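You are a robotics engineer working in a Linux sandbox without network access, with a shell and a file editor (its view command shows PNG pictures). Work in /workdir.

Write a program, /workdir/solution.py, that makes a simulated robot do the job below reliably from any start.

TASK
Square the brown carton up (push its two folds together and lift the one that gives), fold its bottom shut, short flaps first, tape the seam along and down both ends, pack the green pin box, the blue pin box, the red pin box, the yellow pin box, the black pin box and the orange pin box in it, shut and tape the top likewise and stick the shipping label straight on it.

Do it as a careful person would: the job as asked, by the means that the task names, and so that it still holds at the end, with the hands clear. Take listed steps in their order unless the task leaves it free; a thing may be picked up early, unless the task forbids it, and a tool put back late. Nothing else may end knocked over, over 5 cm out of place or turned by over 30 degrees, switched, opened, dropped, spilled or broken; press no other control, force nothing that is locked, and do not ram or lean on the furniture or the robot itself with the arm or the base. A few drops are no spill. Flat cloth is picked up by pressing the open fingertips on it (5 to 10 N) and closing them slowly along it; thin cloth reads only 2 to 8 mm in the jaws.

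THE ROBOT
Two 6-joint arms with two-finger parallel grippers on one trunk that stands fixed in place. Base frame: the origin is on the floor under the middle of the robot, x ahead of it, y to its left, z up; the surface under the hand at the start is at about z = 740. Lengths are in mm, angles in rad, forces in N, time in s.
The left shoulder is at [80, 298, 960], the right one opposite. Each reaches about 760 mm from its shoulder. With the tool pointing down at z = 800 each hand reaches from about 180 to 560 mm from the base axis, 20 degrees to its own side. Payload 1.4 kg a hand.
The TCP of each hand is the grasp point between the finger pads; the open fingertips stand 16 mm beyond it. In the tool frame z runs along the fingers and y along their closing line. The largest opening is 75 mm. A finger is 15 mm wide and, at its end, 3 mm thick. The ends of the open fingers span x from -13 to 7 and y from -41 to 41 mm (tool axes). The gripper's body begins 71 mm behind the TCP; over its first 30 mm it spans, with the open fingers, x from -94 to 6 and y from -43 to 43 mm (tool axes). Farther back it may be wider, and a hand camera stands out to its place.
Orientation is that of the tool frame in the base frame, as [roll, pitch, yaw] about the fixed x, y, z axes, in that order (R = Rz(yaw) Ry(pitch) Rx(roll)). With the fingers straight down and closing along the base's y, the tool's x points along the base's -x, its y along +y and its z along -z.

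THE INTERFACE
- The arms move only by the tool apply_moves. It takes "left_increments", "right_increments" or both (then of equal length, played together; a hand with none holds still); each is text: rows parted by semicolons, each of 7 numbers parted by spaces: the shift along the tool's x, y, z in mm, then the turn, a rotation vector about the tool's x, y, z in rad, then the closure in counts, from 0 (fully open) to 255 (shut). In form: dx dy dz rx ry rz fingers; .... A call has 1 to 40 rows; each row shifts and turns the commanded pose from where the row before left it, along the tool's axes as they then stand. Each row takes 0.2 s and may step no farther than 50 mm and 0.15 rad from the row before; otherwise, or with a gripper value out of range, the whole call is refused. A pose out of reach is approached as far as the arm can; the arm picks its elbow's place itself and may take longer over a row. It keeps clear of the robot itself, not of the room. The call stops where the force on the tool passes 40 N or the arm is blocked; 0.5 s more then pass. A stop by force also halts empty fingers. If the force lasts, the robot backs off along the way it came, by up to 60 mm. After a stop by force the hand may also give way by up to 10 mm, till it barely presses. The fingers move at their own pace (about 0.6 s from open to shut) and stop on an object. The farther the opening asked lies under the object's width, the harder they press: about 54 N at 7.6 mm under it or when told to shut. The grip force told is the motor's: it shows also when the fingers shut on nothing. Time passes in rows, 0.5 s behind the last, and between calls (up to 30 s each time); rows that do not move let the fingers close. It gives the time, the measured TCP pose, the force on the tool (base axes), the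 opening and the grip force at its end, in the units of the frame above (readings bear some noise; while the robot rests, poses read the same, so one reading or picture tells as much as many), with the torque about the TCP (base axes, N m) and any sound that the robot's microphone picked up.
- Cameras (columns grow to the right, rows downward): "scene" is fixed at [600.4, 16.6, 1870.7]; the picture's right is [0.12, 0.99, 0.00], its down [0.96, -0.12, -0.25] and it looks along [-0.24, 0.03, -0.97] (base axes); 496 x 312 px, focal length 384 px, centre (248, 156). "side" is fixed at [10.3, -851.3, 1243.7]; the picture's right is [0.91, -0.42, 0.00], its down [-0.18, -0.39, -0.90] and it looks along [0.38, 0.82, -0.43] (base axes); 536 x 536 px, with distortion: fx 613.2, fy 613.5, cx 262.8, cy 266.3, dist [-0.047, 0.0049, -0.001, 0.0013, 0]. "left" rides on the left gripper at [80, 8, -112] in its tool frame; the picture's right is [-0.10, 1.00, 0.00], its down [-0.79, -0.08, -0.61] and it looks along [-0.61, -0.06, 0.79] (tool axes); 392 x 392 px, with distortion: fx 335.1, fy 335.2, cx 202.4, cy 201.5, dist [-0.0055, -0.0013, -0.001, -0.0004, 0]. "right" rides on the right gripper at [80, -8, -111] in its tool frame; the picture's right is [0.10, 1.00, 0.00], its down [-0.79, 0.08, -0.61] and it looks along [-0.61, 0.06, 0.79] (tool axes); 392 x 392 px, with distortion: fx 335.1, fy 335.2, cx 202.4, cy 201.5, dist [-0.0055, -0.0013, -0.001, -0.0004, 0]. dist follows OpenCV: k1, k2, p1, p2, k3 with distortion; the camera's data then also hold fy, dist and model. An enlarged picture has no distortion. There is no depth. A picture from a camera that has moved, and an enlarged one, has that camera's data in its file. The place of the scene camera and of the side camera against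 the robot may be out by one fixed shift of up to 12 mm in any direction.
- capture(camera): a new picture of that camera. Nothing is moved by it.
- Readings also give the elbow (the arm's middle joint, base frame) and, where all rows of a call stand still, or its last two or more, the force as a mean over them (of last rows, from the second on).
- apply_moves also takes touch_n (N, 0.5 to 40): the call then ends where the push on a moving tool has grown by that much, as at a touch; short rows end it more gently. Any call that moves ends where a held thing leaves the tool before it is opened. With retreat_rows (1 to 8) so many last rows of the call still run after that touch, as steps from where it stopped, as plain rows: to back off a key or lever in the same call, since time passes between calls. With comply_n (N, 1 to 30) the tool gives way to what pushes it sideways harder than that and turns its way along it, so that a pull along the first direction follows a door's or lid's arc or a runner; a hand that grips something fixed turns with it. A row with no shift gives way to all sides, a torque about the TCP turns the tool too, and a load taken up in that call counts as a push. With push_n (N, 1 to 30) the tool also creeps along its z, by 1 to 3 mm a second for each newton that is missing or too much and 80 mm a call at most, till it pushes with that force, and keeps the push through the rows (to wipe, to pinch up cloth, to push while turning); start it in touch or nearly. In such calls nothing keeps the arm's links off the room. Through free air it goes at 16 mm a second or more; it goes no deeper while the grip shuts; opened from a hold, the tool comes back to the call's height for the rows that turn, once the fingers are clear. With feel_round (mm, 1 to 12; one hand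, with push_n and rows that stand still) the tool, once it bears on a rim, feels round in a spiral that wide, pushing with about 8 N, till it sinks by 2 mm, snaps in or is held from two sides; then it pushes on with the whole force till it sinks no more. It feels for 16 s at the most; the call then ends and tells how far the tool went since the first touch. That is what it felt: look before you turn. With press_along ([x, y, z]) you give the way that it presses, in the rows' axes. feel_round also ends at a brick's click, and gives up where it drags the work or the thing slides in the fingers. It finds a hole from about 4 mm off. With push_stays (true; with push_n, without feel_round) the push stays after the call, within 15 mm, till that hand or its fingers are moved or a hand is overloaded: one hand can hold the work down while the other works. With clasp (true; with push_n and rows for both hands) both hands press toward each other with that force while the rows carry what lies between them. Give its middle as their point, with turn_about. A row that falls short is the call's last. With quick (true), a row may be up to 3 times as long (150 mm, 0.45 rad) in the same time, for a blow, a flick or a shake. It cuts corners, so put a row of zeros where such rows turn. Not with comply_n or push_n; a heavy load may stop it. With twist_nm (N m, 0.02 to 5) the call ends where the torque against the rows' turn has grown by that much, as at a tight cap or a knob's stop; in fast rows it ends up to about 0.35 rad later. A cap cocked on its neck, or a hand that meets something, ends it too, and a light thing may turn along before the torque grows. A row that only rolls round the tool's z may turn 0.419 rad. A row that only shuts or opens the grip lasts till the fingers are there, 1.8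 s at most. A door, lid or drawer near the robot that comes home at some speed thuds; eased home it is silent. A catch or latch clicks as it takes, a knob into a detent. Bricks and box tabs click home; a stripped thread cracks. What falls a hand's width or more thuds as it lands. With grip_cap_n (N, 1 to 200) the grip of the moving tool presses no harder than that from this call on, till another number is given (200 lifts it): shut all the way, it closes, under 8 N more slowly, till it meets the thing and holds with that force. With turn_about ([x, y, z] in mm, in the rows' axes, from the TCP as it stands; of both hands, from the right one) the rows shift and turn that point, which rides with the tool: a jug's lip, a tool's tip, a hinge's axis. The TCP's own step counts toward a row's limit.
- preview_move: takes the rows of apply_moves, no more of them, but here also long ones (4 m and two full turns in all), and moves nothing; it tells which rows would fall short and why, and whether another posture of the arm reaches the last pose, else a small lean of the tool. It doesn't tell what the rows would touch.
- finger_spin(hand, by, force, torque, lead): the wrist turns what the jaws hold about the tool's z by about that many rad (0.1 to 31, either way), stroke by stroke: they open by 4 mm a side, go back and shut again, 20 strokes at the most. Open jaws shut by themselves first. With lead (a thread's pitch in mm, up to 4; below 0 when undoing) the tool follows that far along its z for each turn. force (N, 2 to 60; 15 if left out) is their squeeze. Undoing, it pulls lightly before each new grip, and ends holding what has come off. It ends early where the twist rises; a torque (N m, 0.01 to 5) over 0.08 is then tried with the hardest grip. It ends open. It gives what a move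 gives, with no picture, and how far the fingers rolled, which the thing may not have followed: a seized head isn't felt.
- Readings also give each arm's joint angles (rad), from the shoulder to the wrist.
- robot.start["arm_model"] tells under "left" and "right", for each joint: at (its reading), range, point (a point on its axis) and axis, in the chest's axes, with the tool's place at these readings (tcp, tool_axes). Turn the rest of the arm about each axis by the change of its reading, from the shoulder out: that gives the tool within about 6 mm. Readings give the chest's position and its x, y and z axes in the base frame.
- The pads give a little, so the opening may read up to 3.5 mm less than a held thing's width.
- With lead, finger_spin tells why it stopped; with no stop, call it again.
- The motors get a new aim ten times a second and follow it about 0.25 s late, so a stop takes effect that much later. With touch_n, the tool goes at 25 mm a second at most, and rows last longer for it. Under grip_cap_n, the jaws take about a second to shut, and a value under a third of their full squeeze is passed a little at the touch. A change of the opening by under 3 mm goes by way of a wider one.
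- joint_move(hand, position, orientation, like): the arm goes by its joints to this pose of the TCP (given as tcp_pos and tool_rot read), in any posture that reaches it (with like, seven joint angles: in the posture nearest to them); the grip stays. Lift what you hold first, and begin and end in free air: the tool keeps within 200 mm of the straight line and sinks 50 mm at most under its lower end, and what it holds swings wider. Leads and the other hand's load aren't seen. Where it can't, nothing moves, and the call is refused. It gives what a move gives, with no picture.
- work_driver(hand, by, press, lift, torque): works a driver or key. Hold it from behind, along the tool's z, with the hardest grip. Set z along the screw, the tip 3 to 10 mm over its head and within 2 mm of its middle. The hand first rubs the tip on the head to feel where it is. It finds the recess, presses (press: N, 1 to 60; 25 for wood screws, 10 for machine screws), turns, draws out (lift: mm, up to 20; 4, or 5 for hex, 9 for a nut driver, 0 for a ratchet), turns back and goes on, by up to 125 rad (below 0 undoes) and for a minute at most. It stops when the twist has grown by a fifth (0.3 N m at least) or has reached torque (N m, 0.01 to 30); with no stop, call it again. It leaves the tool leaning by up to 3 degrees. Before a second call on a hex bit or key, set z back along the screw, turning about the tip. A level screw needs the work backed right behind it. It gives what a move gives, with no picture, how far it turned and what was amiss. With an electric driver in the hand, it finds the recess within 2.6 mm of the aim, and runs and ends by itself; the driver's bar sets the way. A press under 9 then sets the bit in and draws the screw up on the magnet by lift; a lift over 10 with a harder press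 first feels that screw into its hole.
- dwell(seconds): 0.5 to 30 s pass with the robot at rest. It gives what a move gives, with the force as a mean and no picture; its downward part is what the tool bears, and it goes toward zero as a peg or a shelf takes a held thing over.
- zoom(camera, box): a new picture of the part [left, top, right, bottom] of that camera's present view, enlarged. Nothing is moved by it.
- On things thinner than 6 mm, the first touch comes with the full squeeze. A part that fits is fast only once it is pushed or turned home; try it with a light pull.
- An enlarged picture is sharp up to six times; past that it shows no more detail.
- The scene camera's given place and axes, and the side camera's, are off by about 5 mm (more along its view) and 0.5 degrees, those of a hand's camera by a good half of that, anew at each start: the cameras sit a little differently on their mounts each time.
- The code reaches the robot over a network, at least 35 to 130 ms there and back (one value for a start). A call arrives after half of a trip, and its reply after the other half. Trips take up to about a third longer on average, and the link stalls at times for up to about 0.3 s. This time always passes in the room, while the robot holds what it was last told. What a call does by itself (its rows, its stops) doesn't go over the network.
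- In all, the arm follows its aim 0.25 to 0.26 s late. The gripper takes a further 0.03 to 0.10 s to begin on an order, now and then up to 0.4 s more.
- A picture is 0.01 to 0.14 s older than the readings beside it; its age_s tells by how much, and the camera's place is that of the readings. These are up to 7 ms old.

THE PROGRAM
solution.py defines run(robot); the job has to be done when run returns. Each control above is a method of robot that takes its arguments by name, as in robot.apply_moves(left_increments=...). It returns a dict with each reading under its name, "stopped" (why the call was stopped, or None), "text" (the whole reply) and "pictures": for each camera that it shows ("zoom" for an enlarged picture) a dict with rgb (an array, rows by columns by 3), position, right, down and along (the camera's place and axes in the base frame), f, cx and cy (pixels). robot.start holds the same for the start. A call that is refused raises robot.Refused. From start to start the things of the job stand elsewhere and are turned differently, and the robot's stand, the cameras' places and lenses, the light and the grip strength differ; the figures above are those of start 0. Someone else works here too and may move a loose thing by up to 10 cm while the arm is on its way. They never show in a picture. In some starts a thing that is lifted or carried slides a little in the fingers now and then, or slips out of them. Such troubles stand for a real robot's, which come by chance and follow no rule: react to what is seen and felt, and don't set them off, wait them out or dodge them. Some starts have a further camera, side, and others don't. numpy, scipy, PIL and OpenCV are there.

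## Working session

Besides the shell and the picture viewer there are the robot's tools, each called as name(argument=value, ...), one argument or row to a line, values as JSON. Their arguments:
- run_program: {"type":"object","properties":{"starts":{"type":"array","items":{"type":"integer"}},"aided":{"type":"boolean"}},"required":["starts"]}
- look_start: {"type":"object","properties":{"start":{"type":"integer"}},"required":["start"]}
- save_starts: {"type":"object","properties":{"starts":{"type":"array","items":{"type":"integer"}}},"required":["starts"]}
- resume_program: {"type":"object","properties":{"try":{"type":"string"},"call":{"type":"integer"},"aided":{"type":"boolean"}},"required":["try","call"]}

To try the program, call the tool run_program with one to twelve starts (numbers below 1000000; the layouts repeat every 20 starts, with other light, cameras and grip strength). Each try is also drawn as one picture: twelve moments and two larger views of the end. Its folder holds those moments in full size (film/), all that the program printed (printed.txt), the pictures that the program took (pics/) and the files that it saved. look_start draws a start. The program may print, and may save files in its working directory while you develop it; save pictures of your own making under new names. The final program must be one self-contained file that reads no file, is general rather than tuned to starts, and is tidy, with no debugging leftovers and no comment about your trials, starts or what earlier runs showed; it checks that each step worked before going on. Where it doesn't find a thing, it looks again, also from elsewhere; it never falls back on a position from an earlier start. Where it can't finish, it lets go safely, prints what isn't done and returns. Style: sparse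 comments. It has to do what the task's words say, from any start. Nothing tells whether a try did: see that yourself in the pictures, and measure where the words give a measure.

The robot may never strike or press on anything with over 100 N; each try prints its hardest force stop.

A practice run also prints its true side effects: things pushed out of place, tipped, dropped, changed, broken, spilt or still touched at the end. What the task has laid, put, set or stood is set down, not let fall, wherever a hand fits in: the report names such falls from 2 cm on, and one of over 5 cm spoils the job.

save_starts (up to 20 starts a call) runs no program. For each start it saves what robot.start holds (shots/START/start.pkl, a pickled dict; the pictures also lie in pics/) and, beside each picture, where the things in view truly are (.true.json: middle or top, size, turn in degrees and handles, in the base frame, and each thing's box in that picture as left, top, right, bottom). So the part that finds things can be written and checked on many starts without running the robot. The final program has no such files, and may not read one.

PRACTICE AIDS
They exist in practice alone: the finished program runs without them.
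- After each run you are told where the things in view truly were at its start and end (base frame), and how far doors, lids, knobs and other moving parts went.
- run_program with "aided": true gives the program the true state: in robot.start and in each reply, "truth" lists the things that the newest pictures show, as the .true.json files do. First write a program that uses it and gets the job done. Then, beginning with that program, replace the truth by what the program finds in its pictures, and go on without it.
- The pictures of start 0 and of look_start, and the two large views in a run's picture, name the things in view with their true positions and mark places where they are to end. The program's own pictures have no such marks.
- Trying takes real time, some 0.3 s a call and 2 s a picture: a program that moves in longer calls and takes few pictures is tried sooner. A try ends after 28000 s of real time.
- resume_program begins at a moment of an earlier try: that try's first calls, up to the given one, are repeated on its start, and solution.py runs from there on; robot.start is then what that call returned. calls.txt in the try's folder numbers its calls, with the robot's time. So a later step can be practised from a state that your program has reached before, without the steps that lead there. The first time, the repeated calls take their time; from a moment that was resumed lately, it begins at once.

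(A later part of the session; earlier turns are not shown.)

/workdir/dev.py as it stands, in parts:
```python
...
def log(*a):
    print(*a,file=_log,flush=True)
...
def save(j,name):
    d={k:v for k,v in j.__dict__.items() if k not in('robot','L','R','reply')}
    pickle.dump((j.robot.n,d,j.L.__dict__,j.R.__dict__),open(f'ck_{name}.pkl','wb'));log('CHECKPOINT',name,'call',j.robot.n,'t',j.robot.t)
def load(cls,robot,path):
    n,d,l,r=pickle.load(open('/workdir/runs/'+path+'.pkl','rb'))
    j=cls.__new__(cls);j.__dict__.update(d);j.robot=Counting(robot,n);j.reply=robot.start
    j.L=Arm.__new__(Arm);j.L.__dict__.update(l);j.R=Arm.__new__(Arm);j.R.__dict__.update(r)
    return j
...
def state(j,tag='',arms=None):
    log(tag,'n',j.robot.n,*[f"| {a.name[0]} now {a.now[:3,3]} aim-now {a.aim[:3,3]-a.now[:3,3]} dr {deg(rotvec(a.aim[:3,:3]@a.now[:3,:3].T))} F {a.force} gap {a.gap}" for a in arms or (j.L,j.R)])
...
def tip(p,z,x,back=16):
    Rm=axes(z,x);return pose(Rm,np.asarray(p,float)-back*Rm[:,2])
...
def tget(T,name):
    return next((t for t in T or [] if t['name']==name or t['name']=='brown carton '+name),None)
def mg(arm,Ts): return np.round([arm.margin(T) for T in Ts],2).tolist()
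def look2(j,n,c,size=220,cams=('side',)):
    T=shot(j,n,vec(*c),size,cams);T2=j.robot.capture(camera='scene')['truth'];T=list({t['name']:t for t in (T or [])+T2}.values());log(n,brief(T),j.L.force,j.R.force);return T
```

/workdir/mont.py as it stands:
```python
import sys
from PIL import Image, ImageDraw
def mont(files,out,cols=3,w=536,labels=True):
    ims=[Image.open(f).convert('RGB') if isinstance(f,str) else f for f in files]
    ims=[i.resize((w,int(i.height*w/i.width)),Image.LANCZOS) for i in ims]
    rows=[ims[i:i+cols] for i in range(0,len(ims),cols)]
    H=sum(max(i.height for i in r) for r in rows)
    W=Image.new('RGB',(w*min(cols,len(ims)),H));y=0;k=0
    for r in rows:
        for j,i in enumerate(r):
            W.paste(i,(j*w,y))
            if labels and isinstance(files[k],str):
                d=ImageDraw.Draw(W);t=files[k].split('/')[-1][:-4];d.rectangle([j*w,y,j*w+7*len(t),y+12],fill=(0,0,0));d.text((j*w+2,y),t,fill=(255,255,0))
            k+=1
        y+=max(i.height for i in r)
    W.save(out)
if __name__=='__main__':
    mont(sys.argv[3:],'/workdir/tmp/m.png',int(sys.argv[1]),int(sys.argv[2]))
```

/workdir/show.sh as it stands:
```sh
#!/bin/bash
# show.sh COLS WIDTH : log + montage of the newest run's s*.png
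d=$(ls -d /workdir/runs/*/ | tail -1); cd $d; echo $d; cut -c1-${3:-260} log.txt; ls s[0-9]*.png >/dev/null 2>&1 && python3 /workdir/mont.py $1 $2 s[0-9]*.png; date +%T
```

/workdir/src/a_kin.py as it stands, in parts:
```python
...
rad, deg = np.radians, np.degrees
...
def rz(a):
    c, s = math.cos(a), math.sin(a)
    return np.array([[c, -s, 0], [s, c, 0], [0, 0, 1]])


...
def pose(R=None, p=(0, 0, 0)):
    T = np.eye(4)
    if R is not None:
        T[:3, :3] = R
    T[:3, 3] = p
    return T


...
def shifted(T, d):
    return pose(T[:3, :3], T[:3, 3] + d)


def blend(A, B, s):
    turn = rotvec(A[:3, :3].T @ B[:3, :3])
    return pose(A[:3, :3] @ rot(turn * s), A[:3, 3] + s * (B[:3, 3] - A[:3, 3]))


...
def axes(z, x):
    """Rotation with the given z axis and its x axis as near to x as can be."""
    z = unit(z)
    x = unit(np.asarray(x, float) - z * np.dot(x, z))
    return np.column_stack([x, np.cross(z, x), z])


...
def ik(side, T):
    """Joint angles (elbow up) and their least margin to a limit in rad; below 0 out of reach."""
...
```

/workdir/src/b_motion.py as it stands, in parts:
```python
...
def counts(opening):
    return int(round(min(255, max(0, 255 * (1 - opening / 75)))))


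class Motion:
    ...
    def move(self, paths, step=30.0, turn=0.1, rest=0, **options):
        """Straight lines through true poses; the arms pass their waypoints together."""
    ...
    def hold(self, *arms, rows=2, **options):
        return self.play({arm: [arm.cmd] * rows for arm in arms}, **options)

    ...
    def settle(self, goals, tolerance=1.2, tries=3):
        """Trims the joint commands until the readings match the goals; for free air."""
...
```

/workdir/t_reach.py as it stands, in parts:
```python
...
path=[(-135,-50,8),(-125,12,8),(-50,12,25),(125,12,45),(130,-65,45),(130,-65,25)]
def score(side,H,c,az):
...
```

resume_program(
  try="024_start0",
  call=98,
  aided=true,
)

```text
start 0: the program ran to its end; ended at 183 s after 28 calls; force stops 0; side effects: pk carton back bottom is still touched; pk carton front bottom is still touched; picture: runs/025_start0/film.png
truly, at the start (base frame, mm): brown carton middle [435.0, 86.0, 742.0], turned -84.0 degrees; pin box middle [315.0, 317.0, 755.0], turned -93.0 degrees; brown carton inside top [393.0, 82.0, 823.0], turned -84.0 degrees; pin box middle [355.0, 459.0, 755.0], turned -163.0 degrees; pin box middle [396.0, 262.0, 755.0], turned -49.0 degrees; pin box middle [507.0, 438.0, 755.0], turned -114.0 degrees; pin box middle [525.0, 305.0, 755.0], turned -119.0 degrees; pin box middle [601.0, 437.0, 755.0], turned -71.0 degrees; shipping label middle [326.0, -472.0, 815.0], turned -85.0 degrees; brown carton front bottom flap middle [347.0, 78.0, 742.0], turned to 0.0 degrees (shut 90.0, open 0.0); brown carton left bottom flap middle [347.0, 108.0, 748.0], turned to 0.0 degrees (shut 90.0, open 0.0); brown carton back bottom flap middle [362.0, -81.0, 751.0], turned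 to 0.0 degrees (shut 90.0, open 0.0); brown carton right bottom flap middle [369.0, -111.0, 745.0], turned to -0.0 degrees (shut 90.0, open 0.0); brown carton left wall middle [432.0, 116.0, 748.0], turned to 2.0 degrees (shut 90.0, open 0.0); brown carton back wall middle [451.0, -73.0, 751.0], turned to 178.0 degrees (shut 90.0, open 0.0); brown carton right wall middle [454.0, -103.0, 745.0], turned to 2.0 degrees (shut 90.0, open 0.0)
truly, at the end (base frame, mm): brown carton middle [403.0, -126.0, 869.0], turned -38.0 degrees; pin box middle [315.0, 317.0, 755.0], turned -93.0 degrees; brown carton inside top [452.0, -63.0, 913.0], turned -38.0 degrees; pin box middle [355.0, 459.0, 755.0], turned -163.0 degrees; pin box middle [392.0, 282.0, 755.0], turned -47.0 degrees; pin box middle [507.0, 438.0, 755.0], turned -114.0 degrees; pin box middle [525.0, 305.0, 755.0], turned -119.0 degrees; pin box middle [601.0, 437.0, 755.0], turned -71.0 degrees; shipping label middle [326.0, -472.0, 815.0], turned -85.0 degrees; brown carton back bottom flap middle [504.0, -3.0, 962.0], turned to 2.1 degrees (shut 90.0, open 0.0); brown carton front bottom flap middle [402.0, -127.0, 958.0], turned to 2.2 degrees (shut 90.0, open 0.0); brown carton back wall middle [506.0, 0.0, 873.0], turned to 91.7 degrees (shut 90.0, open 0.0); brown carton left bottom flap middle [393.0, -19.0, 933.0], turned to 63.7 degrees (shut 90.0, open 0.0); brown carton right bottom flap middle [514.0, -110.0, 935.0], turned to 61.3 degrees (shut 90.0, open 0.0); brown carton left wall middle [366.0, 5.0, 871.0], turned to 88.3 degrees (shut 90.0, open 0.0); brown carton right wall middle [543.0, -132.0, 871.0], turned to 88.3 degrees (shut 90.0, open 0.0)
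truly, parts that move: brown carton front bottom flap turns from 90 (shut) to 0 (open) degrees: 0 at the start, -1.4 to 5.5 on the way, 2.2 at the end; brown carton left bottom flap turns from 90 (shut) to 0 (open) degrees: 0 at the start, 0 to 114.9 on the way, 63.7 at the end; brown carton back bottom flap turns from 90 (shut) to 0 (open) degrees: 0 at the start, -1.5 to 5.3 on the way, 2.1 at the end; brown carton right bottom flap turns from 90 (shut) to 0 (open) degrees: -0 at the start, -0 to 110.9 on the way, 61.3 at the end; brown carton left wall turns from 90 (shut) to 0 (open) degrees: 2 at the start, 2 to 95.1 on the way, 88.3 at the end; brown carton back wall turns from 90 (shut) to 0 (open) degrees: 178 at the start, 84.9 to 178 on the way, 91.7 at the end; brown carton right wall turns from 90 (shut) to 0 (open) degrees: 2 at the start, 2 to 95.1 on the way, 88.3 at the end; brown carton right top flap turns from 90 (shut) to 0 (open) degrees: -0 at the start, -0 to -0 on the way, -0 at the end
```

```bash
cd /workdir; ./show.sh 5 260
```

```text
/workdir/runs/025_start0/
[0.7, 0.95, 1.1] [0.86, 1.02, 1.12]
pre C[347, -54, 869] yaw-83 tilt90 bbf=-1 fbf=-1 lbf=64 backW=89 rbf=61 leftW=91 rightW=91 [-0.2 -0.2  0.2] [-1.6 -1.2 -0.5]
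 n 102 | l now [526.9  23.5 995.3] aim-now [-0.1 -1.6 -6.4] dr [0.  0.5 0.3] F [-0.2 -0.2  0.2] gap 0.3 | r now [ 312.7 -121.2  984.2] aim-now [2.8 3.4 2.6] dr [ 0.9 -0.2  0.3] F [-1.6 -1.2 -0.5] gap 0.0
CHECKPOINT pre call 102 t 141.9
f20 C[352, -65, 869] yaw-71 tilt90 bbf=4 fbf=5 rbf=61 lbf=64 backW=90 rightW=90 leftW=90 [4.3 1.9 1.9] [-3.3 -2.  -0.1]
 n 105 | l now [503.3  27.3 993.4] aim-now [-17.5 -10.3  -3.7] dr [-0.5  2.5 -1.7] F [4.3 1.9 1.9] gap 0.3 | r now [ 354.2 -118.6  981. ] aim-now [7.6 6.1 4.4] dr [ 1.5 -0.7  0.6] F [-3.3 -2.  -0.1] gap 0.0
f45 C[363, -73, 869] yaw-64 tilt90 bbf=5 fbf=5 rbf=61 lbf=64 backW=90 rightW=90 leftW=90 [7.  4.6 3.5] [-6.9 -4.7  5.2]
 n 108 | l now [499.   33.2 994.6] aim-now [-42.1 -19.7 -19.1] dr [-0.8  7.9 -5.2] F [7.  4.6 3.5] gap 0.3 | r now [ 369.7 -118.9  974.8] aim-now [15.9  8.9 -1.1] dr [ 1.8 -1.8  0.3] F [-6.9 -4.7  5.2] gap 0.0
f70 C[389, -114, 869] yaw-47 tilt90 fbf=5 bbf=5 lbf=64 backW=90 rbf=61 rightW=90 leftW=90 [5.  4.2 5.8] [-6.8 -4.9  0.8]
 n 111 | l now [489.2  22.3 991.2] aim-now [-48.  -10.6 -37.5] dr [ 1.6 10.2 -5.2] F [5.  4.2 5.8] gap 0.3 | r now [ 379.  -124.8  943.7] aim-now [23.2 16.4  9.9] dr [ 3.7 -4.5  0.9] F [-6.8 -4.9  0.8] gap 0.0
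f95 C[401, -111, 869] yaw-46 tilt90 fbf=5 bbf=5 lbf=64 backW=90 rbf=61 rightW=90 ftf=-6 [ 4.1  8.9 10.2] [-10.7  -7.6   9.4]
 n 114 | l now [498.3  27.1 987.6] aim-now [-61.7 -15.8 -59.3] dr [ 2.2 14.2 -7.2] F [ 4.1  8.9 10.2] gap 0.3 | r now [ 389.5 -120.5  941.1] aim-now [ 18.8  12.7 -12.5] dr [ 1.8 -2.   0.5] F [-10.7  -7.6   9.4] gap 0.0
f110 C[405, -108, 868] yaw-45 tilt90 fbf=5 bbf=5 backW=90 lbf=64 rbf=61 ftf=-8 rightW=90 [ 4.   9.2 10.7] [-9.4 -8.2 10.3]
 n 117 | l now [506.7  29.4 980.4] aim-now [-67.8 -17.9 -67.6] dr [ 2.7 15.4 -7.9] F [ 4.   9.2 10.7] gap 0.3 | r now [ 394.4 -119.6  929.9] aim-now [ 11.6  11.4 -16.8] dr [ 1.3 -0.7  0.6] F [-9.4 -8.2 10.3] gap 0.0
press C[405, -110, 869] yaw-44 tilt90 fbf=5 bbf=5 backW=90 lbf=64 rbf=61 ftf=-5 rightW=90 [ 7.   7.  10.9] [-9.  -7.   9.9]
 n 120 | l now [503.3  31.2 975.4] aim-now [-66.7 -20.  -47. ] dr [ 1.1 13.8 -8. ] F [ 7.   7.  10.9] gap 0.3 | r now [ 392.4 -123.   929.1] aim-now [16.  15.1 -0.5] dr [ 2.6 -2.3  0.6] F [-9.  -7.   9.9] gap 0.0
CHECKPOINT shut call 120 t 158.8
held C[405, -111, 869] yaw-44 tilt90 fbf=6 bbf=5 backW=90 lbf=64 rbf=62 ftf=-5 rightW=90 [ 7.   7.  10.9] [-9.  -7.   9.9]
rel C[403, -126, 869] yaw-38 tilt89 bbf=2 fbf=2 backW=92 lbf=64 rbf=61 leftW=88 rightW=88 [-1.6  1.5 -1.2] [ 0.7 -0.5  0.9]
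17:24:36
```

View /workdir/tmp/m.png

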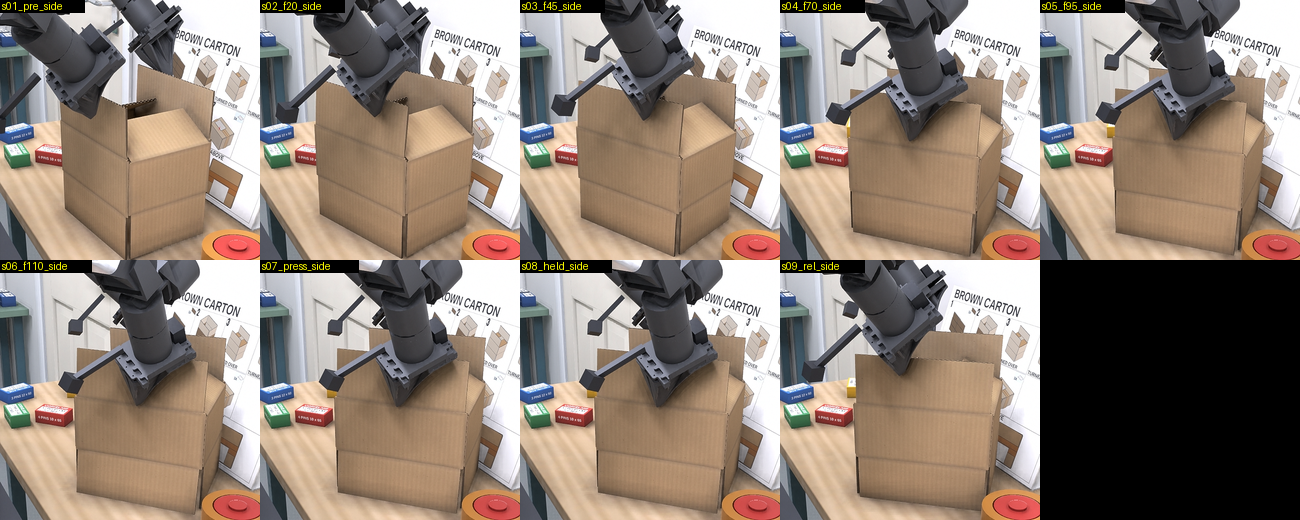

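```bash
cd /workdir
cat > solution.py <<'EOF'
exec(open('/workdir/dev.py').read())
def run(robot):
    j=load(Motion,robot,'024_start0/ck_r160');L,R=j.L,j.R
    look=lambda n:look2(j,n,(410,-40,920))
    M=pose(rz(rad(7)),[428,-44,913])
    def hand(arm,W,z,out=4):
        s=arm.side
        return M@tip([-42,-s*(113+out-W/2),z],-Z+.05*X,-X)
    def go(W,z,out=4,**k):
        for a in(L,R): a.fingers=counts(W)
        j.move({a:hand(a,W,z,out) for a in(L,R)},**k)
    log([mg(a,[hand(a,75,z) for z in(60,0,-25)]) for a in(L,R)])
    j.move({a:shifted(a.aim,Z*30) for a in(L,R)})
    go(75,55,8);j.settle({a:a.aim for a in(L,R)});look('over');state(j)
    for a in(L,R): a.loads={'p':(-Z*3,[0,0,16])}
    go(75,-25,8,step=10,rest=3);look('down');state(j);save(j,'down')
    for W in (55,35,20,8):
        go(W,-25,2,step=5,rest=3);look(f'w{W}');state(j);log(L.squeeze,R.squeeze)
    go(75,-25,8,step=10,rest=3)
    for a in(L,R): a.loads={}
    go(75,55,8);look('rel');save(j,'rel')
EOF
```

```text
(no output)
```

resume_program(
  try="024_start0",
  call=98,
  aided=true,
)

```text
start 0: the program ran to its end; ended at 157 s after 26 calls; force stops 0; side effects: none; picture: runs/026_start0/film.png
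truly, at the start (base frame, mm): brown carton middle [435.0, 86.0, 742.0], turned -84.0 degrees; pin box middle [315.0, 317.0, 755.0], turned -93.0 degrees; brown carton inside top [393.0, 82.0, 823.0], turned -84.0 degrees; pin box middle [355.0, 459.0, 755.0], turned -163.0 degrees; pin box middle [396.0, 262.0, 755.0], turned -49.0 degrees; pin box middle [507.0, 438.0, 755.0], turned -114.0 degrees; pin box middle [525.0, 305.0, 755.0], turned -119.0 degrees; pin box middle [601.0, 437.0, 755.0], turned -71.0 degrees; shipping label middle [326.0, -472.0, 815.0], turned -85.0 degrees; brown carton front bottom flap middle [347.0, 78.0, 742.0], turned to 0.0 degrees (shut 90.0, open 0.0); brown carton left bottom flap middle [347.0, 108.0, 748.0], turned to 0.0 degrees (shut 90.0, open 0.0); brown carton back bottom flap middle [362.0, -81.0, 751.0], turned to 0.0 degrees (shut 90.0, open 0.0); brown carton right bottom flap middle [369.0, -111.0, 745.0], turned to -0.0 degrees (shut 90.0, open 0.0); brown carton left wall middle [432.0, 116.0, 748.0], turned to 2.0 degrees (shut 90.0, open 0.0); brown carton back wall middle [451.0, -73.0, 751.0], turned to 178.0 degrees (shut 90.0, open 0.0); brown carton right wall middle [454.0, -103.0, 745.0], turned to 2.0 degrees (shut 90.0, open 0.0)
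truly, at the end (base frame, mm): brown carton middle [346.0, -50.0, 869.0], turned -82.0 degrees; pin box middle [315.0, 317.0, 755.0], turned -93.0 degrees; brown carton inside top [427.0, -38.0, 911.0], turned -82.0 degrees; pin box middle [355.0, 459.0, 755.0], turned -163.0 degrees; pin box middle [392.0, 282.0, 755.0], turned -47.0 degrees; pin box middle [507.0, 438.0, 755.0], turned -114.0 degrees; pin box middle [525.0, 305.0, 755.0], turned -119.0 degrees; pin box middle [601.0, 437.0, 755.0], turned -71.0 degrees; shipping label middle [326.0, -472.0, 815.0], turned -85.0 degrees; brown carton left bottom flap middle [417.0, 30.0, 910.0], turned to 94.8 degrees (shut 90.0, open 0.0); brown carton right bottom flap middle [439.0, -111.0, 912.0], turned to 92.0 degrees (shut 90.0, open 0.0); brown carton front bottom flap middle [345.0, -50.0, 958.0], turned to -1.4 degrees (shut 90.0, open 0.0); brown carton left wall middle [413.0, 70.0, 869.0], turned to 88.2 degrees (shut 90.0, open 0.0); brown carton right wall middle [443.0, -151.0, 869.0], turned to 88.2 degrees (shut 90.0, open 0.0); brown carton back bottom flap middle [510.0, -32.0, 958.0], turned to -1.4 degrees (shut 90.0, open 0.0); brown carton back wall middle [509.0, -32.0, 869.0], turned to 91.8 degrees (shut 90.0, open 0.0)
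truly, parts that move: brown carton front bottom flap turns from 90 (shut) to 0 (open) degrees: 0 at the start, -1.4 to 0 on the way, -1.4 at the end; brown carton left bottom flap turns from 90 (shut) to 0 (open) degrees: 0 at the start, 0 to 172 on the way, 94.8 at the end; brown carton back bottom flap turns from 90 (shut) to 0 (open) degrees: 0 at the start, -1.4 to 0 on the way, -1.4 at the end; brown carton right bottom flap turns from 90 (shut) to 0 (open) degrees: -0 at the start, -0 to 170.4 on the way, 92 at the end; brown carton left wall turns from 90 (shut) to 0 (open) degrees: 2 at the start, 2 to 91 on the way, 88.2 at the end; brown carton back wall turns from 90 (shut) to 0 (open) degrees: 178 at the start, 89 to 178 on the way, 91.8 at the end; brown carton right wall turns from 90 (shut) to 0 (open) degrees: 2 at the start, 2 to 91 on the way, 88.2 at the end; brown carton left top flap turns from 90 (shut) to 0 (open) degrees: 0 at the start, 0 to 0 on the way, 0 at the end
```

```bash
cd /workdir; ./show.sh 4 300
```

```text
/workdir/runs/026_start0/
[[-0.04, 0.24, 0.34], [0.08, 0.32, 0.42]]
over C[347, -54, 869] yaw-83 tilt90 lbf=64 rbf=61 fbf=-1 leftW=91 rightW=91 bbf=-1 backW=89 ltf=0 [-0.6  1.  -0.3] [0.  0.9 0.9]
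 n 105 | l now [377.5  31.3 983.6] aim-now [-2.1  2.4  0.3] dr [ 0.3  0.6 -0.2] F [-0.6  1.  -0.3] gap 75.0 | r now [ 396.6 -131.7  984.6] aim-now [-0.9 -0.3 -0.6] dr [0.1 0.2 0.1] F [0.  0.9 0.9] gap 75.1
down C[346, -53, 869] yaw-83 tilt90 rbf=111 lbf=123 leftW=90 rightW=90 fbf=-1 ltf=0 rtf=-0 ftf=1 [ 1.3 -1.1  2.4] [ 0.3 -0.3  2.9]
 n 108 | l now [370.6  36.5 897.5] aim-now [ 4.7 -2.9  6.5] dr [-1.8 -2.1 -0.1] F [ 1.3 -1.1  2.4] gap 75.0 | r now [ 396.2 -130.5  904.5] aim-now [-0.5 -1.6 -0.6] dr [-0.1  0.   0.1] F [ 0.3 -0.3  2.9] gap 75.1
CHECKPOINT down call 108 t 146.2
w55 C[347, -52, 869] yaw-83 tilt90 rbf=118 lbf=130 rightW=90 leftW=90 fbf=-1 ltf=0 rtf=-0 ftf=1 [ 2.  -1.5  2.2] [0.6 0.3 2.8]
 n 111 | l now [370.6  40.  895.4] aim-now [ 4.3 -2.4  8.6] dr [-1.9 -1.9 -0.3] F [ 2.  -1.5  2.2] gap 55.1 | r now [ 397.  -132.4  902.2] aim-now [-0.8 -3.7  1.8] dr [0.1 0.2 0.2] F [0.6 0.3 2.8] gap 55.1
0.4 0.1
w35 C[346, -50, 869] yaw-83 tilt90 rbf=131 lbf=144 rightW=89 leftW=89 ltf=0 fbf=-1 rtf=-0 ftf=1 [ 1.7 -1.4  2.4] [0.5 0.5 3.5]
 n 114 | l now [367.8  51.4 894.7] aim-now [ 5.9 -3.9  9.3] dr [-2.7 -2.7  0. ] F [ 1.7 -1.4  2.4] gap 35.4 | r now [ 399.1 -141.5  901.1] aim-now [-1.7 -4.5  2.9] dr [-0.2  0.1  0.3] F [0.5 0.5 3.5] gap 35.3
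2.0 1.0
   STOP 115 stopped in row 4 (right hand): the held thing left the tool; the commanded pose is now the measured one
w20 C[345, -51, 869] yaw-82 tilt90 rbf=148 lbf=158 rightW=89 leftW=89 ltf=0 rtf=-0 fbf=-1 [ 1.8 -1.2  2.9] [1.9 1.1 4.4]
 n 117 | l now [365.   56.2 895.7] aim-now [0. 0. 0.] dr [0. 0. 0.] F [ 1.8 -1.2  2.9] gap 20.7 | r now [ 399.7 -148.8  900.9] aim-now [0. 0. 0.] dr [0. 0. 0.] F [1.9 1.1 4.4] gap 23.1
1.7 2.6
   STOP 118 stopped in row 3 (right hand): the held thing left the tool; the commanded pose is now the measured one
w8 C[346, -51, 870] yaw-82 tilt90 rbf=170 rightW=89 lbf=172 leftW=89 ltf=0 rtf=-0 fbf=-1 [-2.3  2.   0.6] [-0.3 -2.1  0.1]
 n 120 | l now [364.1  61.3 896.6] aim-now [0. 0. 0.] dr [0. 0. 0.] F [-2.3  2.   0.6] gap 8.7 | r now [ 401.5 -155.   901.1] aim-now [0. 0. 0.] dr [0. 0. 0.] F [-0.3 -2.1  0.1] gap 7.8
45.8 5.8
rel C[346, -50, 869] yaw-82 tilt90 lbf=95 rbf=92 fbf=-1 leftW=88 rightW=88 bbf=-1 backW=92 [-3.2  2.2 -0.6] [-2.3 -1.1 -1.7]
CHECKPOINT rel call 124 t 156.5
17:27:32
```

View /workdir/tmp/m.png

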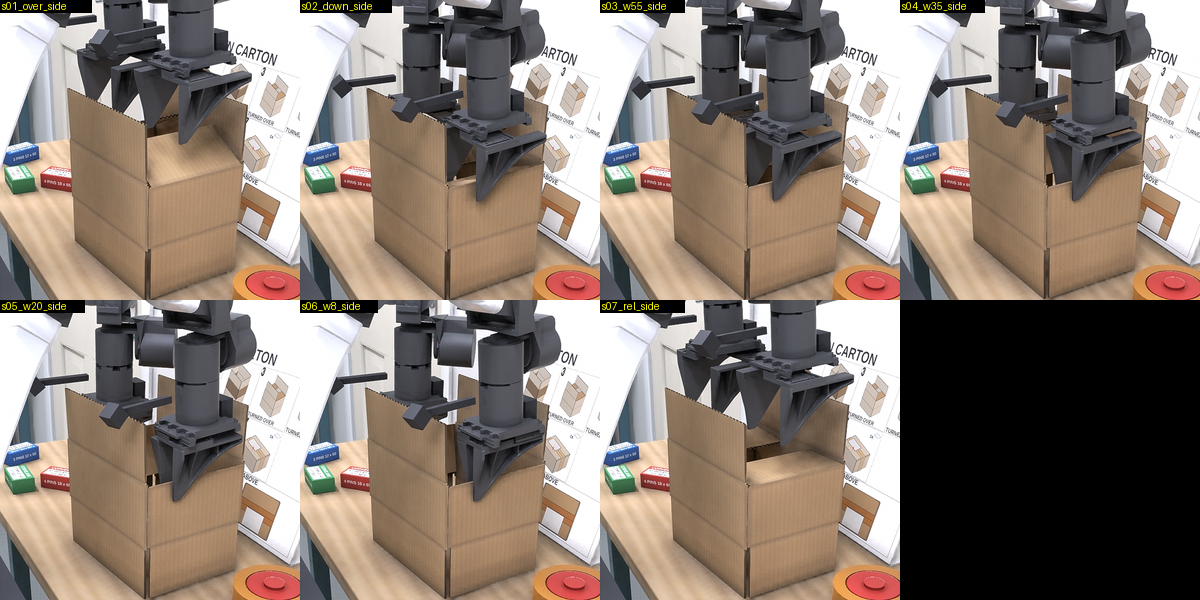

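```bash
cd /workdir
cat t_lay2.py; python3 - <<'EOF'
import json,glob
for k in range(20):
    T={}
    for f in glob.glob(f'shots/{k}/pics/000_*.true.json'):
        d=json.load(open(f))
        for t in (d if isinstance(d,list) else d['things']): T.setdefault(t['name']+str(t.get('centre') if 'pin' in t['name'] else ''),t)
    print(k,[(n[:14],[int(v) for v in t['centre'][:2]],int(t['yaw'])) for n,t in T.items() if 'centre' in t and 'yaw' in t and 'pin' not in n], min(int(t['centre'][1]) for n,t in T.items() if 'pin' in n))
EOF
```

```text
import pickle,numpy as np,cv2
ims=[];k=0.3
for s in range(20):
    st=pickle.load(open(f'shots/{s}/start.pkl','rb'));p=st['pictures']['scene']
    W,H=int(1500*k),int(800*k)
    c,r=np.meshgrid(np.arange(W),np.arange(H));P=np.stack([850-r/k,700-c/k,740+0*c],-1)-np.array(p['position'])
    x,y,z=P@p['right'],P@p['down'],P@p['along']
    im=cv2.remap(p['rgb'],(p['f']*x/z+p['cx']).astype('f4'),(p['f']*y/z+p['cy']).astype('f4'),cv2.INTER_CUBIC)[...,::-1].copy()
    for xx in range(100,850,100):
        for yy in range(-800,701,100): cv2.circle(im,(int((700-yy)*k),int((850-xx)*k)),1,(255,0,0) if yy and xx!=400 else (0,255,255),-1)
    cv2.putText(im,str(s)+(' S' if 'side' in st['pictures'] else ''),(5,20),0,.7,(0,0,255),2);ims.append(im)
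cv2.imwrite('tmp/m.png',np.vstack([np.hstack(ims[i:i+4]) for i in range(0,20,4)]))
0 [('brown carton', [435, 86], -84)] -472
1 [('brown carton', [378, 80], -90)] -471
2 [('brown carton', [334, 56], -86)] -497
3 [('brown carton', [375, 85], -90)] -445
4 [('brown carton', [304, -27], -82)] -562
5 [('brown carton', [375, 85], -90)] -445
6 [('brown carton', [339, -93], -90)] -613
7 [('brown carton', [379, -47], -93)] -572
8 [('brown carton', [432, 64], -84)] -455
9 [('brown carton', [302, 130], -90)] -429
10 [] -628
11 [('brown carton', [397, 26], -92)] -536
12 [('brown carton', [329, 134], -94)] -434
13 [('brown carton', [358, 127], -81)] -416
14 [('brown carton', [325, 35], -90)] -495
15 [('brown carton', [321, -110], -84)] -643
16 [('brown carton', [439, 57], -100)] -459
17 [] -495
18 [('brown carton', [333, -2], -82)] -577
19 [('brown carton', [390, 115], -81)] -419
```

View /workdir/tmp/all_scene.png

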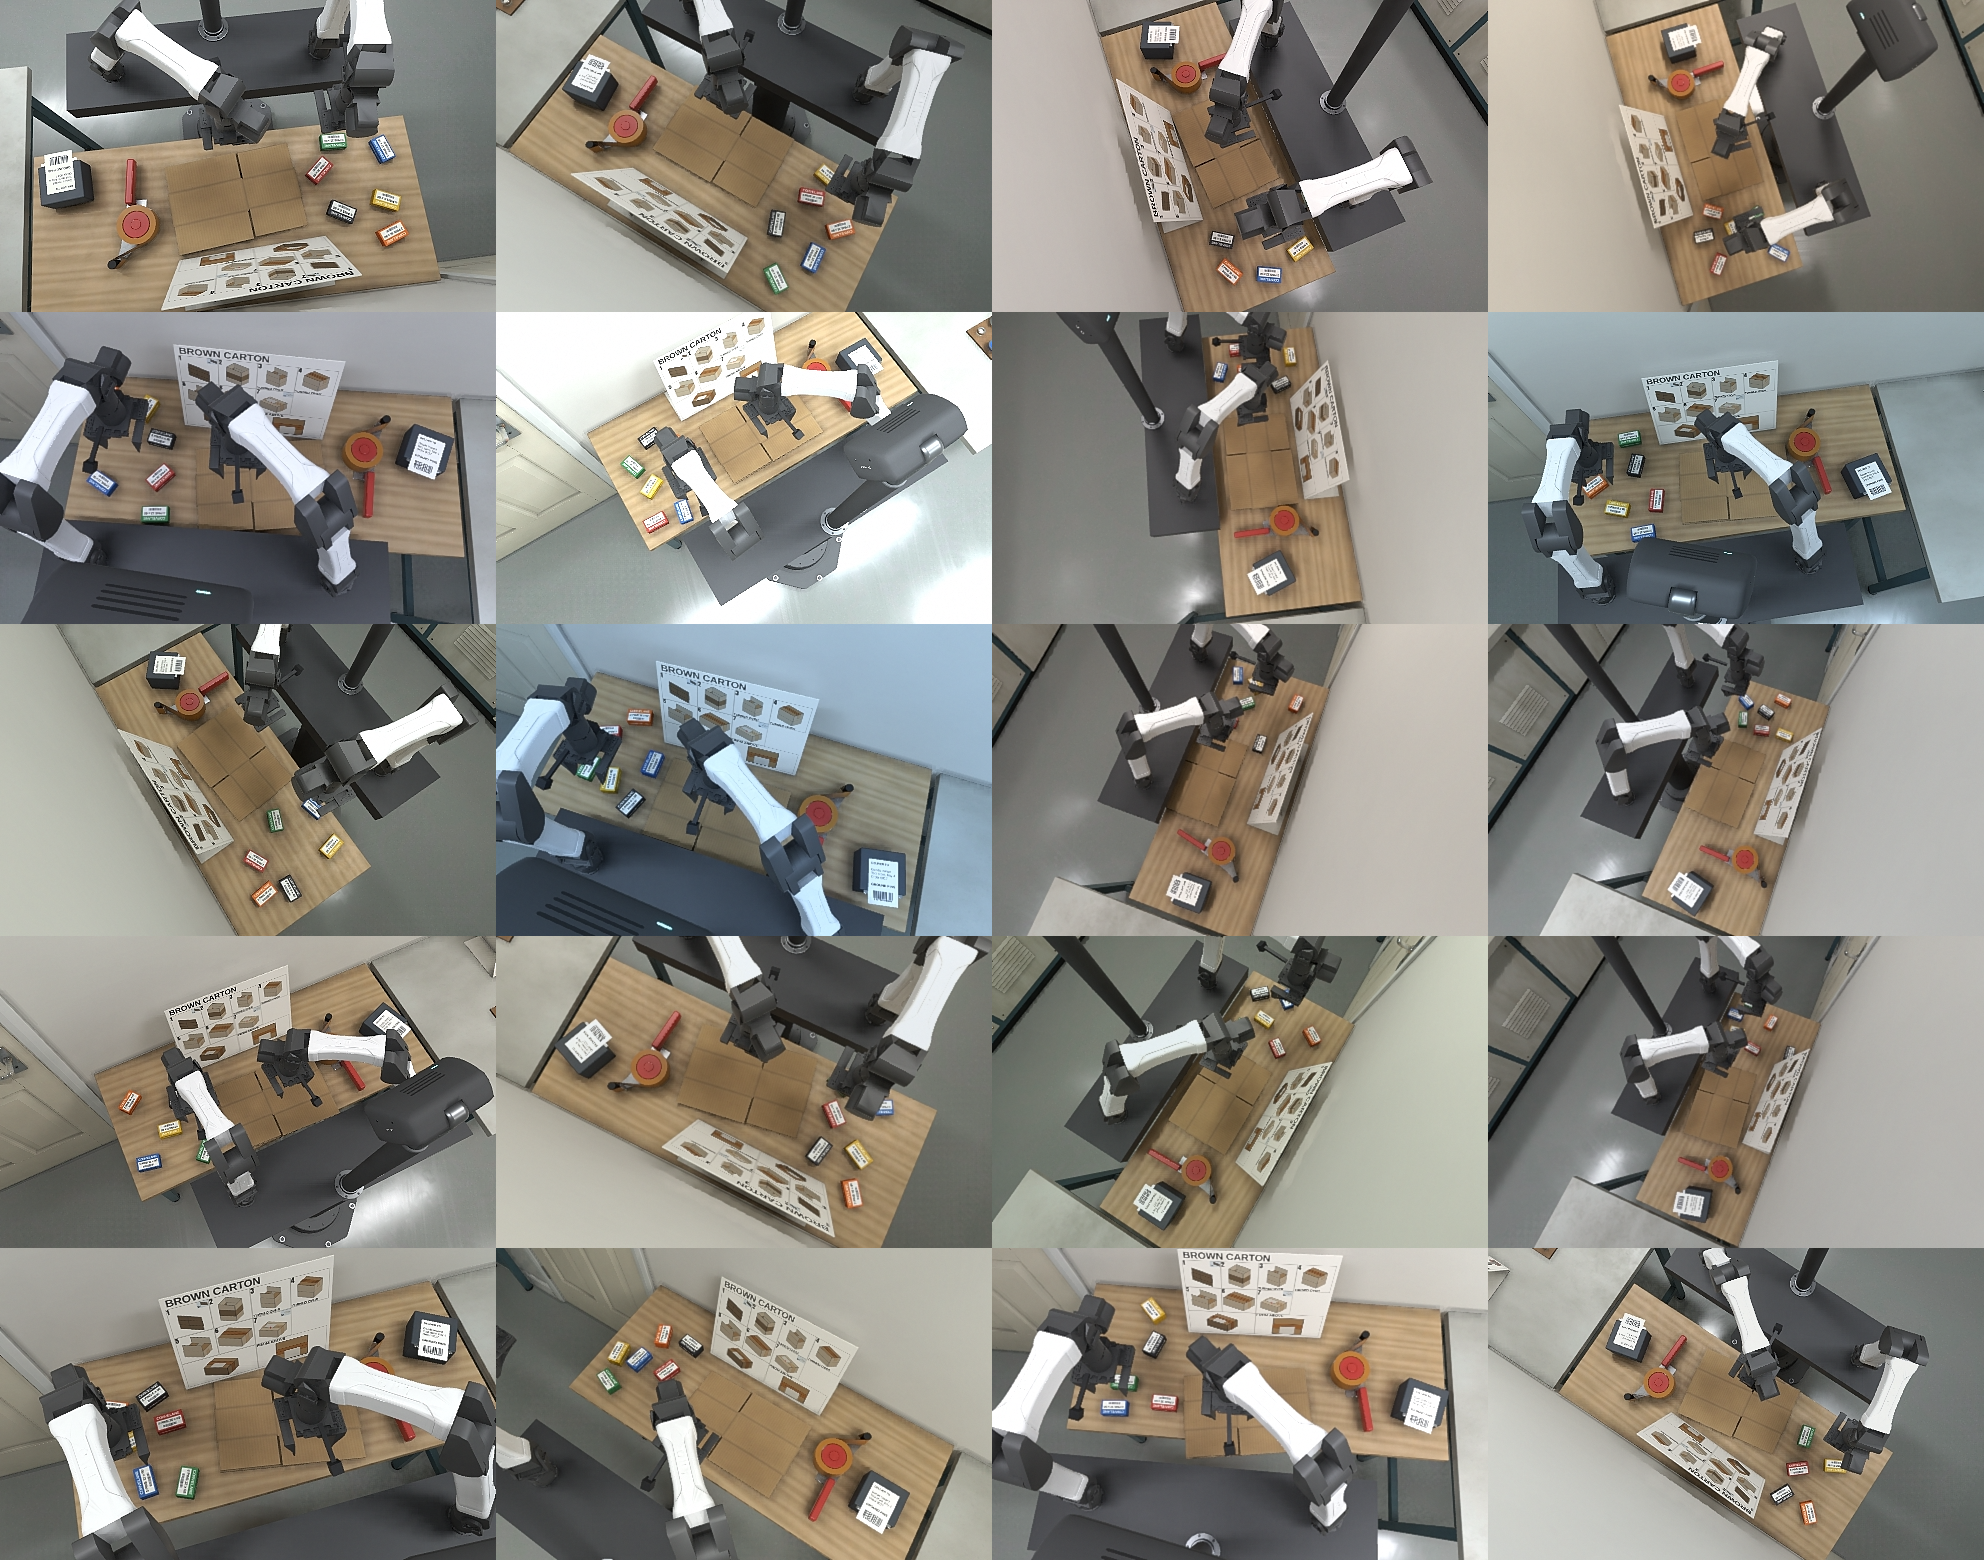

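```bash
cd /workdir; cat > t_reach4.py <<'EOF'
exec(open('t_reach.py').read().split('res=[]')[0])
path[:]=[(-128,-45,15),(-122,10,20),(-50,12,35),(125,12,48),(128,-65,48),(128,-65,28)]
for a0 in(-185,-215,-255):
  for ph in (0,15,30,45):
    p=rad(ph);s,c=np.sin(p),np.cos(p)
    H=pose(axes([s,0,-c],[c,0,s]),[a0,33,0]);out=[]
    for c0 in[(320,-130),(320,0),(410,-130),(410,0),(380,80)]:
        r=[(score(1,H,c0,rad(az)),az) for az in range(0,360,10)];b=max(r)
        ok=[az for (m,l),az in r if m>.15]
        out.append(f"{b[0][0]:.2f}@{b[1]} x{min(999,b[0][1]):.0f} {ok[:1]+ok[-1:]} 90:{r[9][0][0]:.2f}")
    print(a0,ph,' | '.join(out))
print('flipped pick: margin by gun yaw')
for ph in (0,15,30):
  p=rad(ph);s,c=np.sin(p),np.cos(p)
  H=pose(axes([s,0,-c],[c,0,s]),[0,0,0])
  for xy in[(260,-300),(350,-200),(350,-300),(440,-300),(300,-450),(420,-450)]:
    print(ph,xy,[ (y,round(ik(1,pose(rz(rad(y)),[*xy,767])@H)[1],2)) for y in range(-120,121,10) if ik(1,pose(rz(rad(y)),[*xy,767])@H)[1]>.1 and abs(y)<=120 and ik(1,pose(rz(rad(y-10*np.sign(y))),[*xy,767])@H)[1]<=.1])
EOF
python3 t_reach4.py | sed 's/np.float64//g'
```

```text
-185 0 0.05@120 x131 [] 90:-0.06 | 0.26@130 x116 [100, 140] 90:0.09 | 0.26@110 x242 [70, 110] 90:0.15 | 0.41@120 x221 [100, 140] 90:-0.35 | 0.44@130 x176 [120, 150] 90:-0.91
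-185 15 0.33@130 x88 [100, 140] 90:-0.26 | 0.51@150 x76 [120, 170] 90:-1.43 | 0.50@120 x195 [90, 140] 90:0.23 | 0.70@140 x168 [110, 160] 90:-1.14 | 0.72@150 x136 [130, 180] 90:-2.04
-185 30 0.39@150 x49 [120, 170] 90:-0.87 | 0.57@160 x54 [130, 180] 90:-2.05 | 0.54@140 x143 [110, 150] 90:-0.89 | 0.68@150 x139 [130, 170] 90:-2.11 | 0.75@160 x114 [140, 180] 90:-0.76
-185 45 0.33@160 x29 [150, 170] 90:-1.26 | 0.59@170 x40 [150, 190] 90:-0.62 | 0.59@150 x117 [130, 170] 90:-1.46 | 0.59@150 x117 [140, 170] 90:-0.74 | 0.30@160 x89 [160, 160] 90:-1.25
-215 0 0.15@130 x102 [] 90:0.06 | 0.32@130 x102 [100, 150] 90:-0.41 | 0.32@110 x234 [80, 120] 90:0.23 | 0.53@120 x210 [110, 150] 90:-0.56 | 0.58@130 x162 [120, 160] 90:-1.15
-215 15 0.36@140 x61 [100, 150] 90:-0.52 | 0.55@150 x57 [120, 170] 90:-1.73 | 0.53@130 x164 [100, 150] 90:-0.31 | 0.66@140 x151 [120, 170] 90:-1.43 | 0.74@150 x117 [130, 180] 90:-0.32
-215 30 0.38@160 x33 [130, 170] 90:-1.14 | 0.53@160 x33 [140, 180] 90:-0.48 | 0.53@140 x126 [120, 160] 90:-1.16 | 0.66@160 x123 [130, 180] 90:-0.45 | 0.69@160 x93 [150, 180] 90:-1.02
-215 45 0.14@160 x999 [] 90:-1.54 | 0.54@170 x999 [160, 190] 90:-0.81 | 0.52@150 x999 [130, 170] 90:-1.74 | 0.40@150 x999 [150, 160] 90:-0.98 | -0.04@160 x999 [] 90:-0.50
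-255 0 0.31@130 x83 [90, 140] 90:0.15 | 0.46@140 x67 [110, 170] 90:-0.71 | 0.42@120 x195 [90, 140] 90:0.32 | 0.57@120 x195 [110, 160] 90:-0.87 | 0.62@140 x127 [130, 180] 90:-1.49
-255 15 0.34@150 x31 [110, 170] 90:-0.89 | 0.56@160 x32 [130, 180] 90:-2.15 | 0.51@130 x144 [110, 150] 90:-0.64 | 0.73@150 x121 [130, 170] 90:-1.84 | 0.82@160 x92 [140, 180] 90:-0.64
-255 30 0.34@160 x999 [140, 170] 90:-1.52 | 0.54@170 x999 [150, 190] 90:-0.76 | 0.54@150 x999 [120, 170] 90:-1.56 | 0.58@150 x999 [140, 170] 90:-0.78 | 0.47@160 x999 [150, 170] 90:-0.36
-255 45 -0.09@160 x999 [] 90:-0.68 | 0.35@170 x999 [160, 180] 90:-0.53 | 0.34@150 x999 [140, 160] 90:-0.50 | -0.07@150 x999 [] 90:-0.47 | -0.36@140 x999 [] 90:-0.81
flipped pick: margin by gun yaw
0 (260, -300) [(-60, (0.18)), (60, (0.18))]
0 (350, -200) [(-50, (0.26)), (80, (0.12))]
0 (350, -300) [(-60, (0.11)), (60, (0.11))]
0 (440, -300) [(-70, (0.25)), (70, (0.25))]
0 (300, -450) [(-100, (0.26)), (30, (0.15))]
0 (420, -450) [(-90, (0.2)), (40, (0.12))]
15 (260, -300) [(-50, (0.21)), (50, (0.21))]
15 (350, -200) [(-40, (0.21)), (80, (0.25))]
15 (350, -300) [(-60, (0.25)), (60, (0.25))]
15 (440, -300) [(-60, (0.17)), (60, (0.17))]
15 (300, -450) [(-90, (0.22)), (30, (0.29))]
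15 (420, -450) [(-80, (0.11)), (40, (0.21))]
30 (260, -300) [(-50, (0.18)), (50, (0.18))]
30 (350, -200) [(-30, (0.11)), (70, (0.15))]
30 (350, -300) [(-50, (0.16)), (50, (0.16))]
30 (440, -300) [(-60, (0.25)), (60, (0.25))]
30 (300, -450) [(-80, (0.13)), (20, (0.22))]
30 (420, -450) [(-80, (0.19)), (40, (0.3))]
```

```bash
cd /workdir; cat runs/017_start0/solution.py | head -30; cat > solution.py <<'EOF'
exec(open('/workdir/dev.py').read())
def run(robot):
    j=load(Motion,robot,'026_start0/ck_down');L,R=j.L,j.R
    look=lambda n:look2(j,n,(400,-40,920))
    M=pose(rz(rad(7)),[427,-42,913])
    def hand(M,arm,W,z,out=4):
        return M@tip([-42,-arm.side*(113+out-W/2),z],-Z+.05*X,-X)
    for a in(L,R): a.fingers=counts(6)
    j.move({a:hand(M,a,8,-25,2) for a in(L,R)},step=8,grip_cap_n=20)
    j.hold(L,R,rows=3);look('pinch');state(j)
    for a in(L,R): a.loads={};a.last=a.now;a.cmd=a.read.copy() if j.reply['stopped'] else a.cmd
    M2=pose(rz(rad(35)),[400,-50,913])
    log([mg(a,[hand(M2,a,8,z,2) for z in(-25,55)]) for a in(L,R)])
    j.move({a:[hand(M,a,8,-15,2)]+[hand(blend(M,M2,s),a,8,-15,2) for s in(.33,.66,1)]+[hand(M2,a,8,-26,2)] for a in(L,R)},step=12,rest=2);look('moved');state(j)
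    for a in(L,R): a.fingers=counts(75)
    j.move({a:hand(M2,a,75,-25,8) for a in(L,R)},step=10,rest=1,grip_cap_n=200)
    j.move({a:hand(M2,a,75,30,8) for a in(L,R)});T=look('rel')
    c=tget(T,'brown carton');yaw=rad(c['yaw']+90);M=pose(rz(yaw),[*c['centre'][:2],917])@pose(None,[81.5,0,0]);j.M=M;log(M[:3,3])
    def fl(arm,e,th,rho,v,out=0,pitch=40,lean=25):
        t=rad(th);s=arm.side
        p=vec(e*80,v,0)+rho*(-e*X*np.sin(t)+Z*np.cos(t))+(4+out)*(e*X*np.cos(t)+Z*np.sin(t))
        z=s*Y*np.tan(rad(lean))-Z+X*np.tan(rad(pitch))
        return tip(at(M,p),M[:3,:3]@z,-X)
    near=lambda t,o=0:fl(R,-1,t,58,0,o,np.interp(t,[0,90],[45,30]),20)
    far=lambda t,o=0:fl(L,1,t,58,0,o,np.interp(t,[0,90],[-25,-20]),45)
    log(mg(R,[near(t) for t in(0,45,90)]),mg(L,[far(t) for t in(0,45,90)]))
    L.fingers=R.fingers=255
    j.move({a:tip(at(M,[-30,-a.side*170,70]),M[:3,:3]@(a.side*Y*.6-Z+.3*X),-X) for a in (L,R)})
    j.move({R:[shifted(near(0,35),M[:3,:3]@vec(0,-150,10)),near(0,20)],L:[shifted(far(0,25),M[:3,:3]@vec(0,150,10)),far(0,20)]});j.settle({a:a.aim for a in(L,R)});look('pre');state(j);save(j,'pre')
    for a,b in((0,30),(30,60),(60,90)):
        for h,e in((R,-1),(L,1)): h.loads={'p':(M[:3,:3]@(-e*X*np.cos(rad(b))-Z*np.sin(rad(b)))*4,[0,0,16])}
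        j.move({R:[near(t) for t in np.linspace(a,b,4)],L:[far(t) for t in np.linspace(a,b,4)]},step=8,rest=3);look(f'f{b}');state(j)
    for a in (L,R): a.loads={'p':(-Z*8,[0,0,16])}
    j.move({R:near(90),L:far(90)},rest=5);look('press');state(j);save(j,'shut')
    j.robot.dwell(seconds=20);look('held')
    for a in (L,R): a.loads={}
    j.move({R:[near(t) for t in np.linspace(90,20,5)],L:[far(t) for t in np.linspace(90,20,5)]},step=12,rest=3);look('rel');save(j,'roof')
EOF
```

```text
exec(open('/workdir/dev.py').read())
def run(robot):
    j=fresh(robot);L,R=j.L,j.R
    G=pose(rz(rad(-5)),[457,-279,769])@pose(None,[141.5,-50.5,0])
    ph=rad(40);H=pose(axes([np.sin(ph),0,-np.cos(ph)],-X),[-195,33.3,-2]);j.H=H
    T=G@H;R.fingers=counts(52);L.fingers=255
    lp=lambda z:tip([420,90,z],[.2,-.2,-1],-X)
    j.swing({R:shifted(T,Z*130),L:lp(800)});j.move({R:shifted(T,Z*45),L:lp(735)});j.settle({R:shifted(T,Z*45)});j.move({R:T},step=15);j.settle({R:T})
    j.grip(R,0);j.hold(R);state(j,'grip');shot(j,'grip',G[:3,3]-X*120,170)
    R.loads['w']=(Z*3.5,at(inv(H),[-120,45,0]))
    j.move({R:shifted(T,Z*120)},step=20,rest=3);state(j,'up',[R]);taus(R);log(gtruth(shot(j,'up',G[:3,3]-X*120+Z*100,200)),at(R.now@inv(H),[-141.5,50.5,0]))
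    t=vec(np.cos(rad(205)),np.sin(rad(205)),0);p0=vec(500,-70,751+12);j.t_=t;j.p0=p0
    g=lambda s,h,lam=30:gun_at(p0+t*s+Z*h,t,rad(lam))@H
    log([round(R.margin(g(s,h)),2) for s,h in[(0,100),(0,0),(150,0)]],deg(ik(1,g(0,0))[0]))
    j.move({R:[shifted(T,Z*200),g(0,100),g(0,30)]});j.settle({R:g(0,30)});taus(R)
    rol=lambda:at(R.now@inv(H),[0,0,0])
    log(gtruth(shot(j,'over',p0+Z*110,200)),at(R.now@inv(H),[-141.5,50.5,0]));save(j,'over')
    def look(n,size=90): 
        T=shot(j,n,rol(),size);log(n,rol(),R.force,R.moment*10,names(T),gtruth(T),at(R.now@inv(H),[-141.5,50.5,0]))
    j.move({R:g(0,-12)},step=6,rest=3);look('down')
    j.move({R:g(50,-12)},step=6,rest=3);look('s50')
    j.move({R:g(100,-12)},step=6,rest=3);look('s100');save(j,'s100')
    j.move({R:g(130,40)},step=6,rest=3);look('lift')
    j.move({R:g(130,40,-10)},step=6,rest=3);look('tilt')
    j.move({R:g(150,70,-10)},step=6,rest=3);look('away',130)
```

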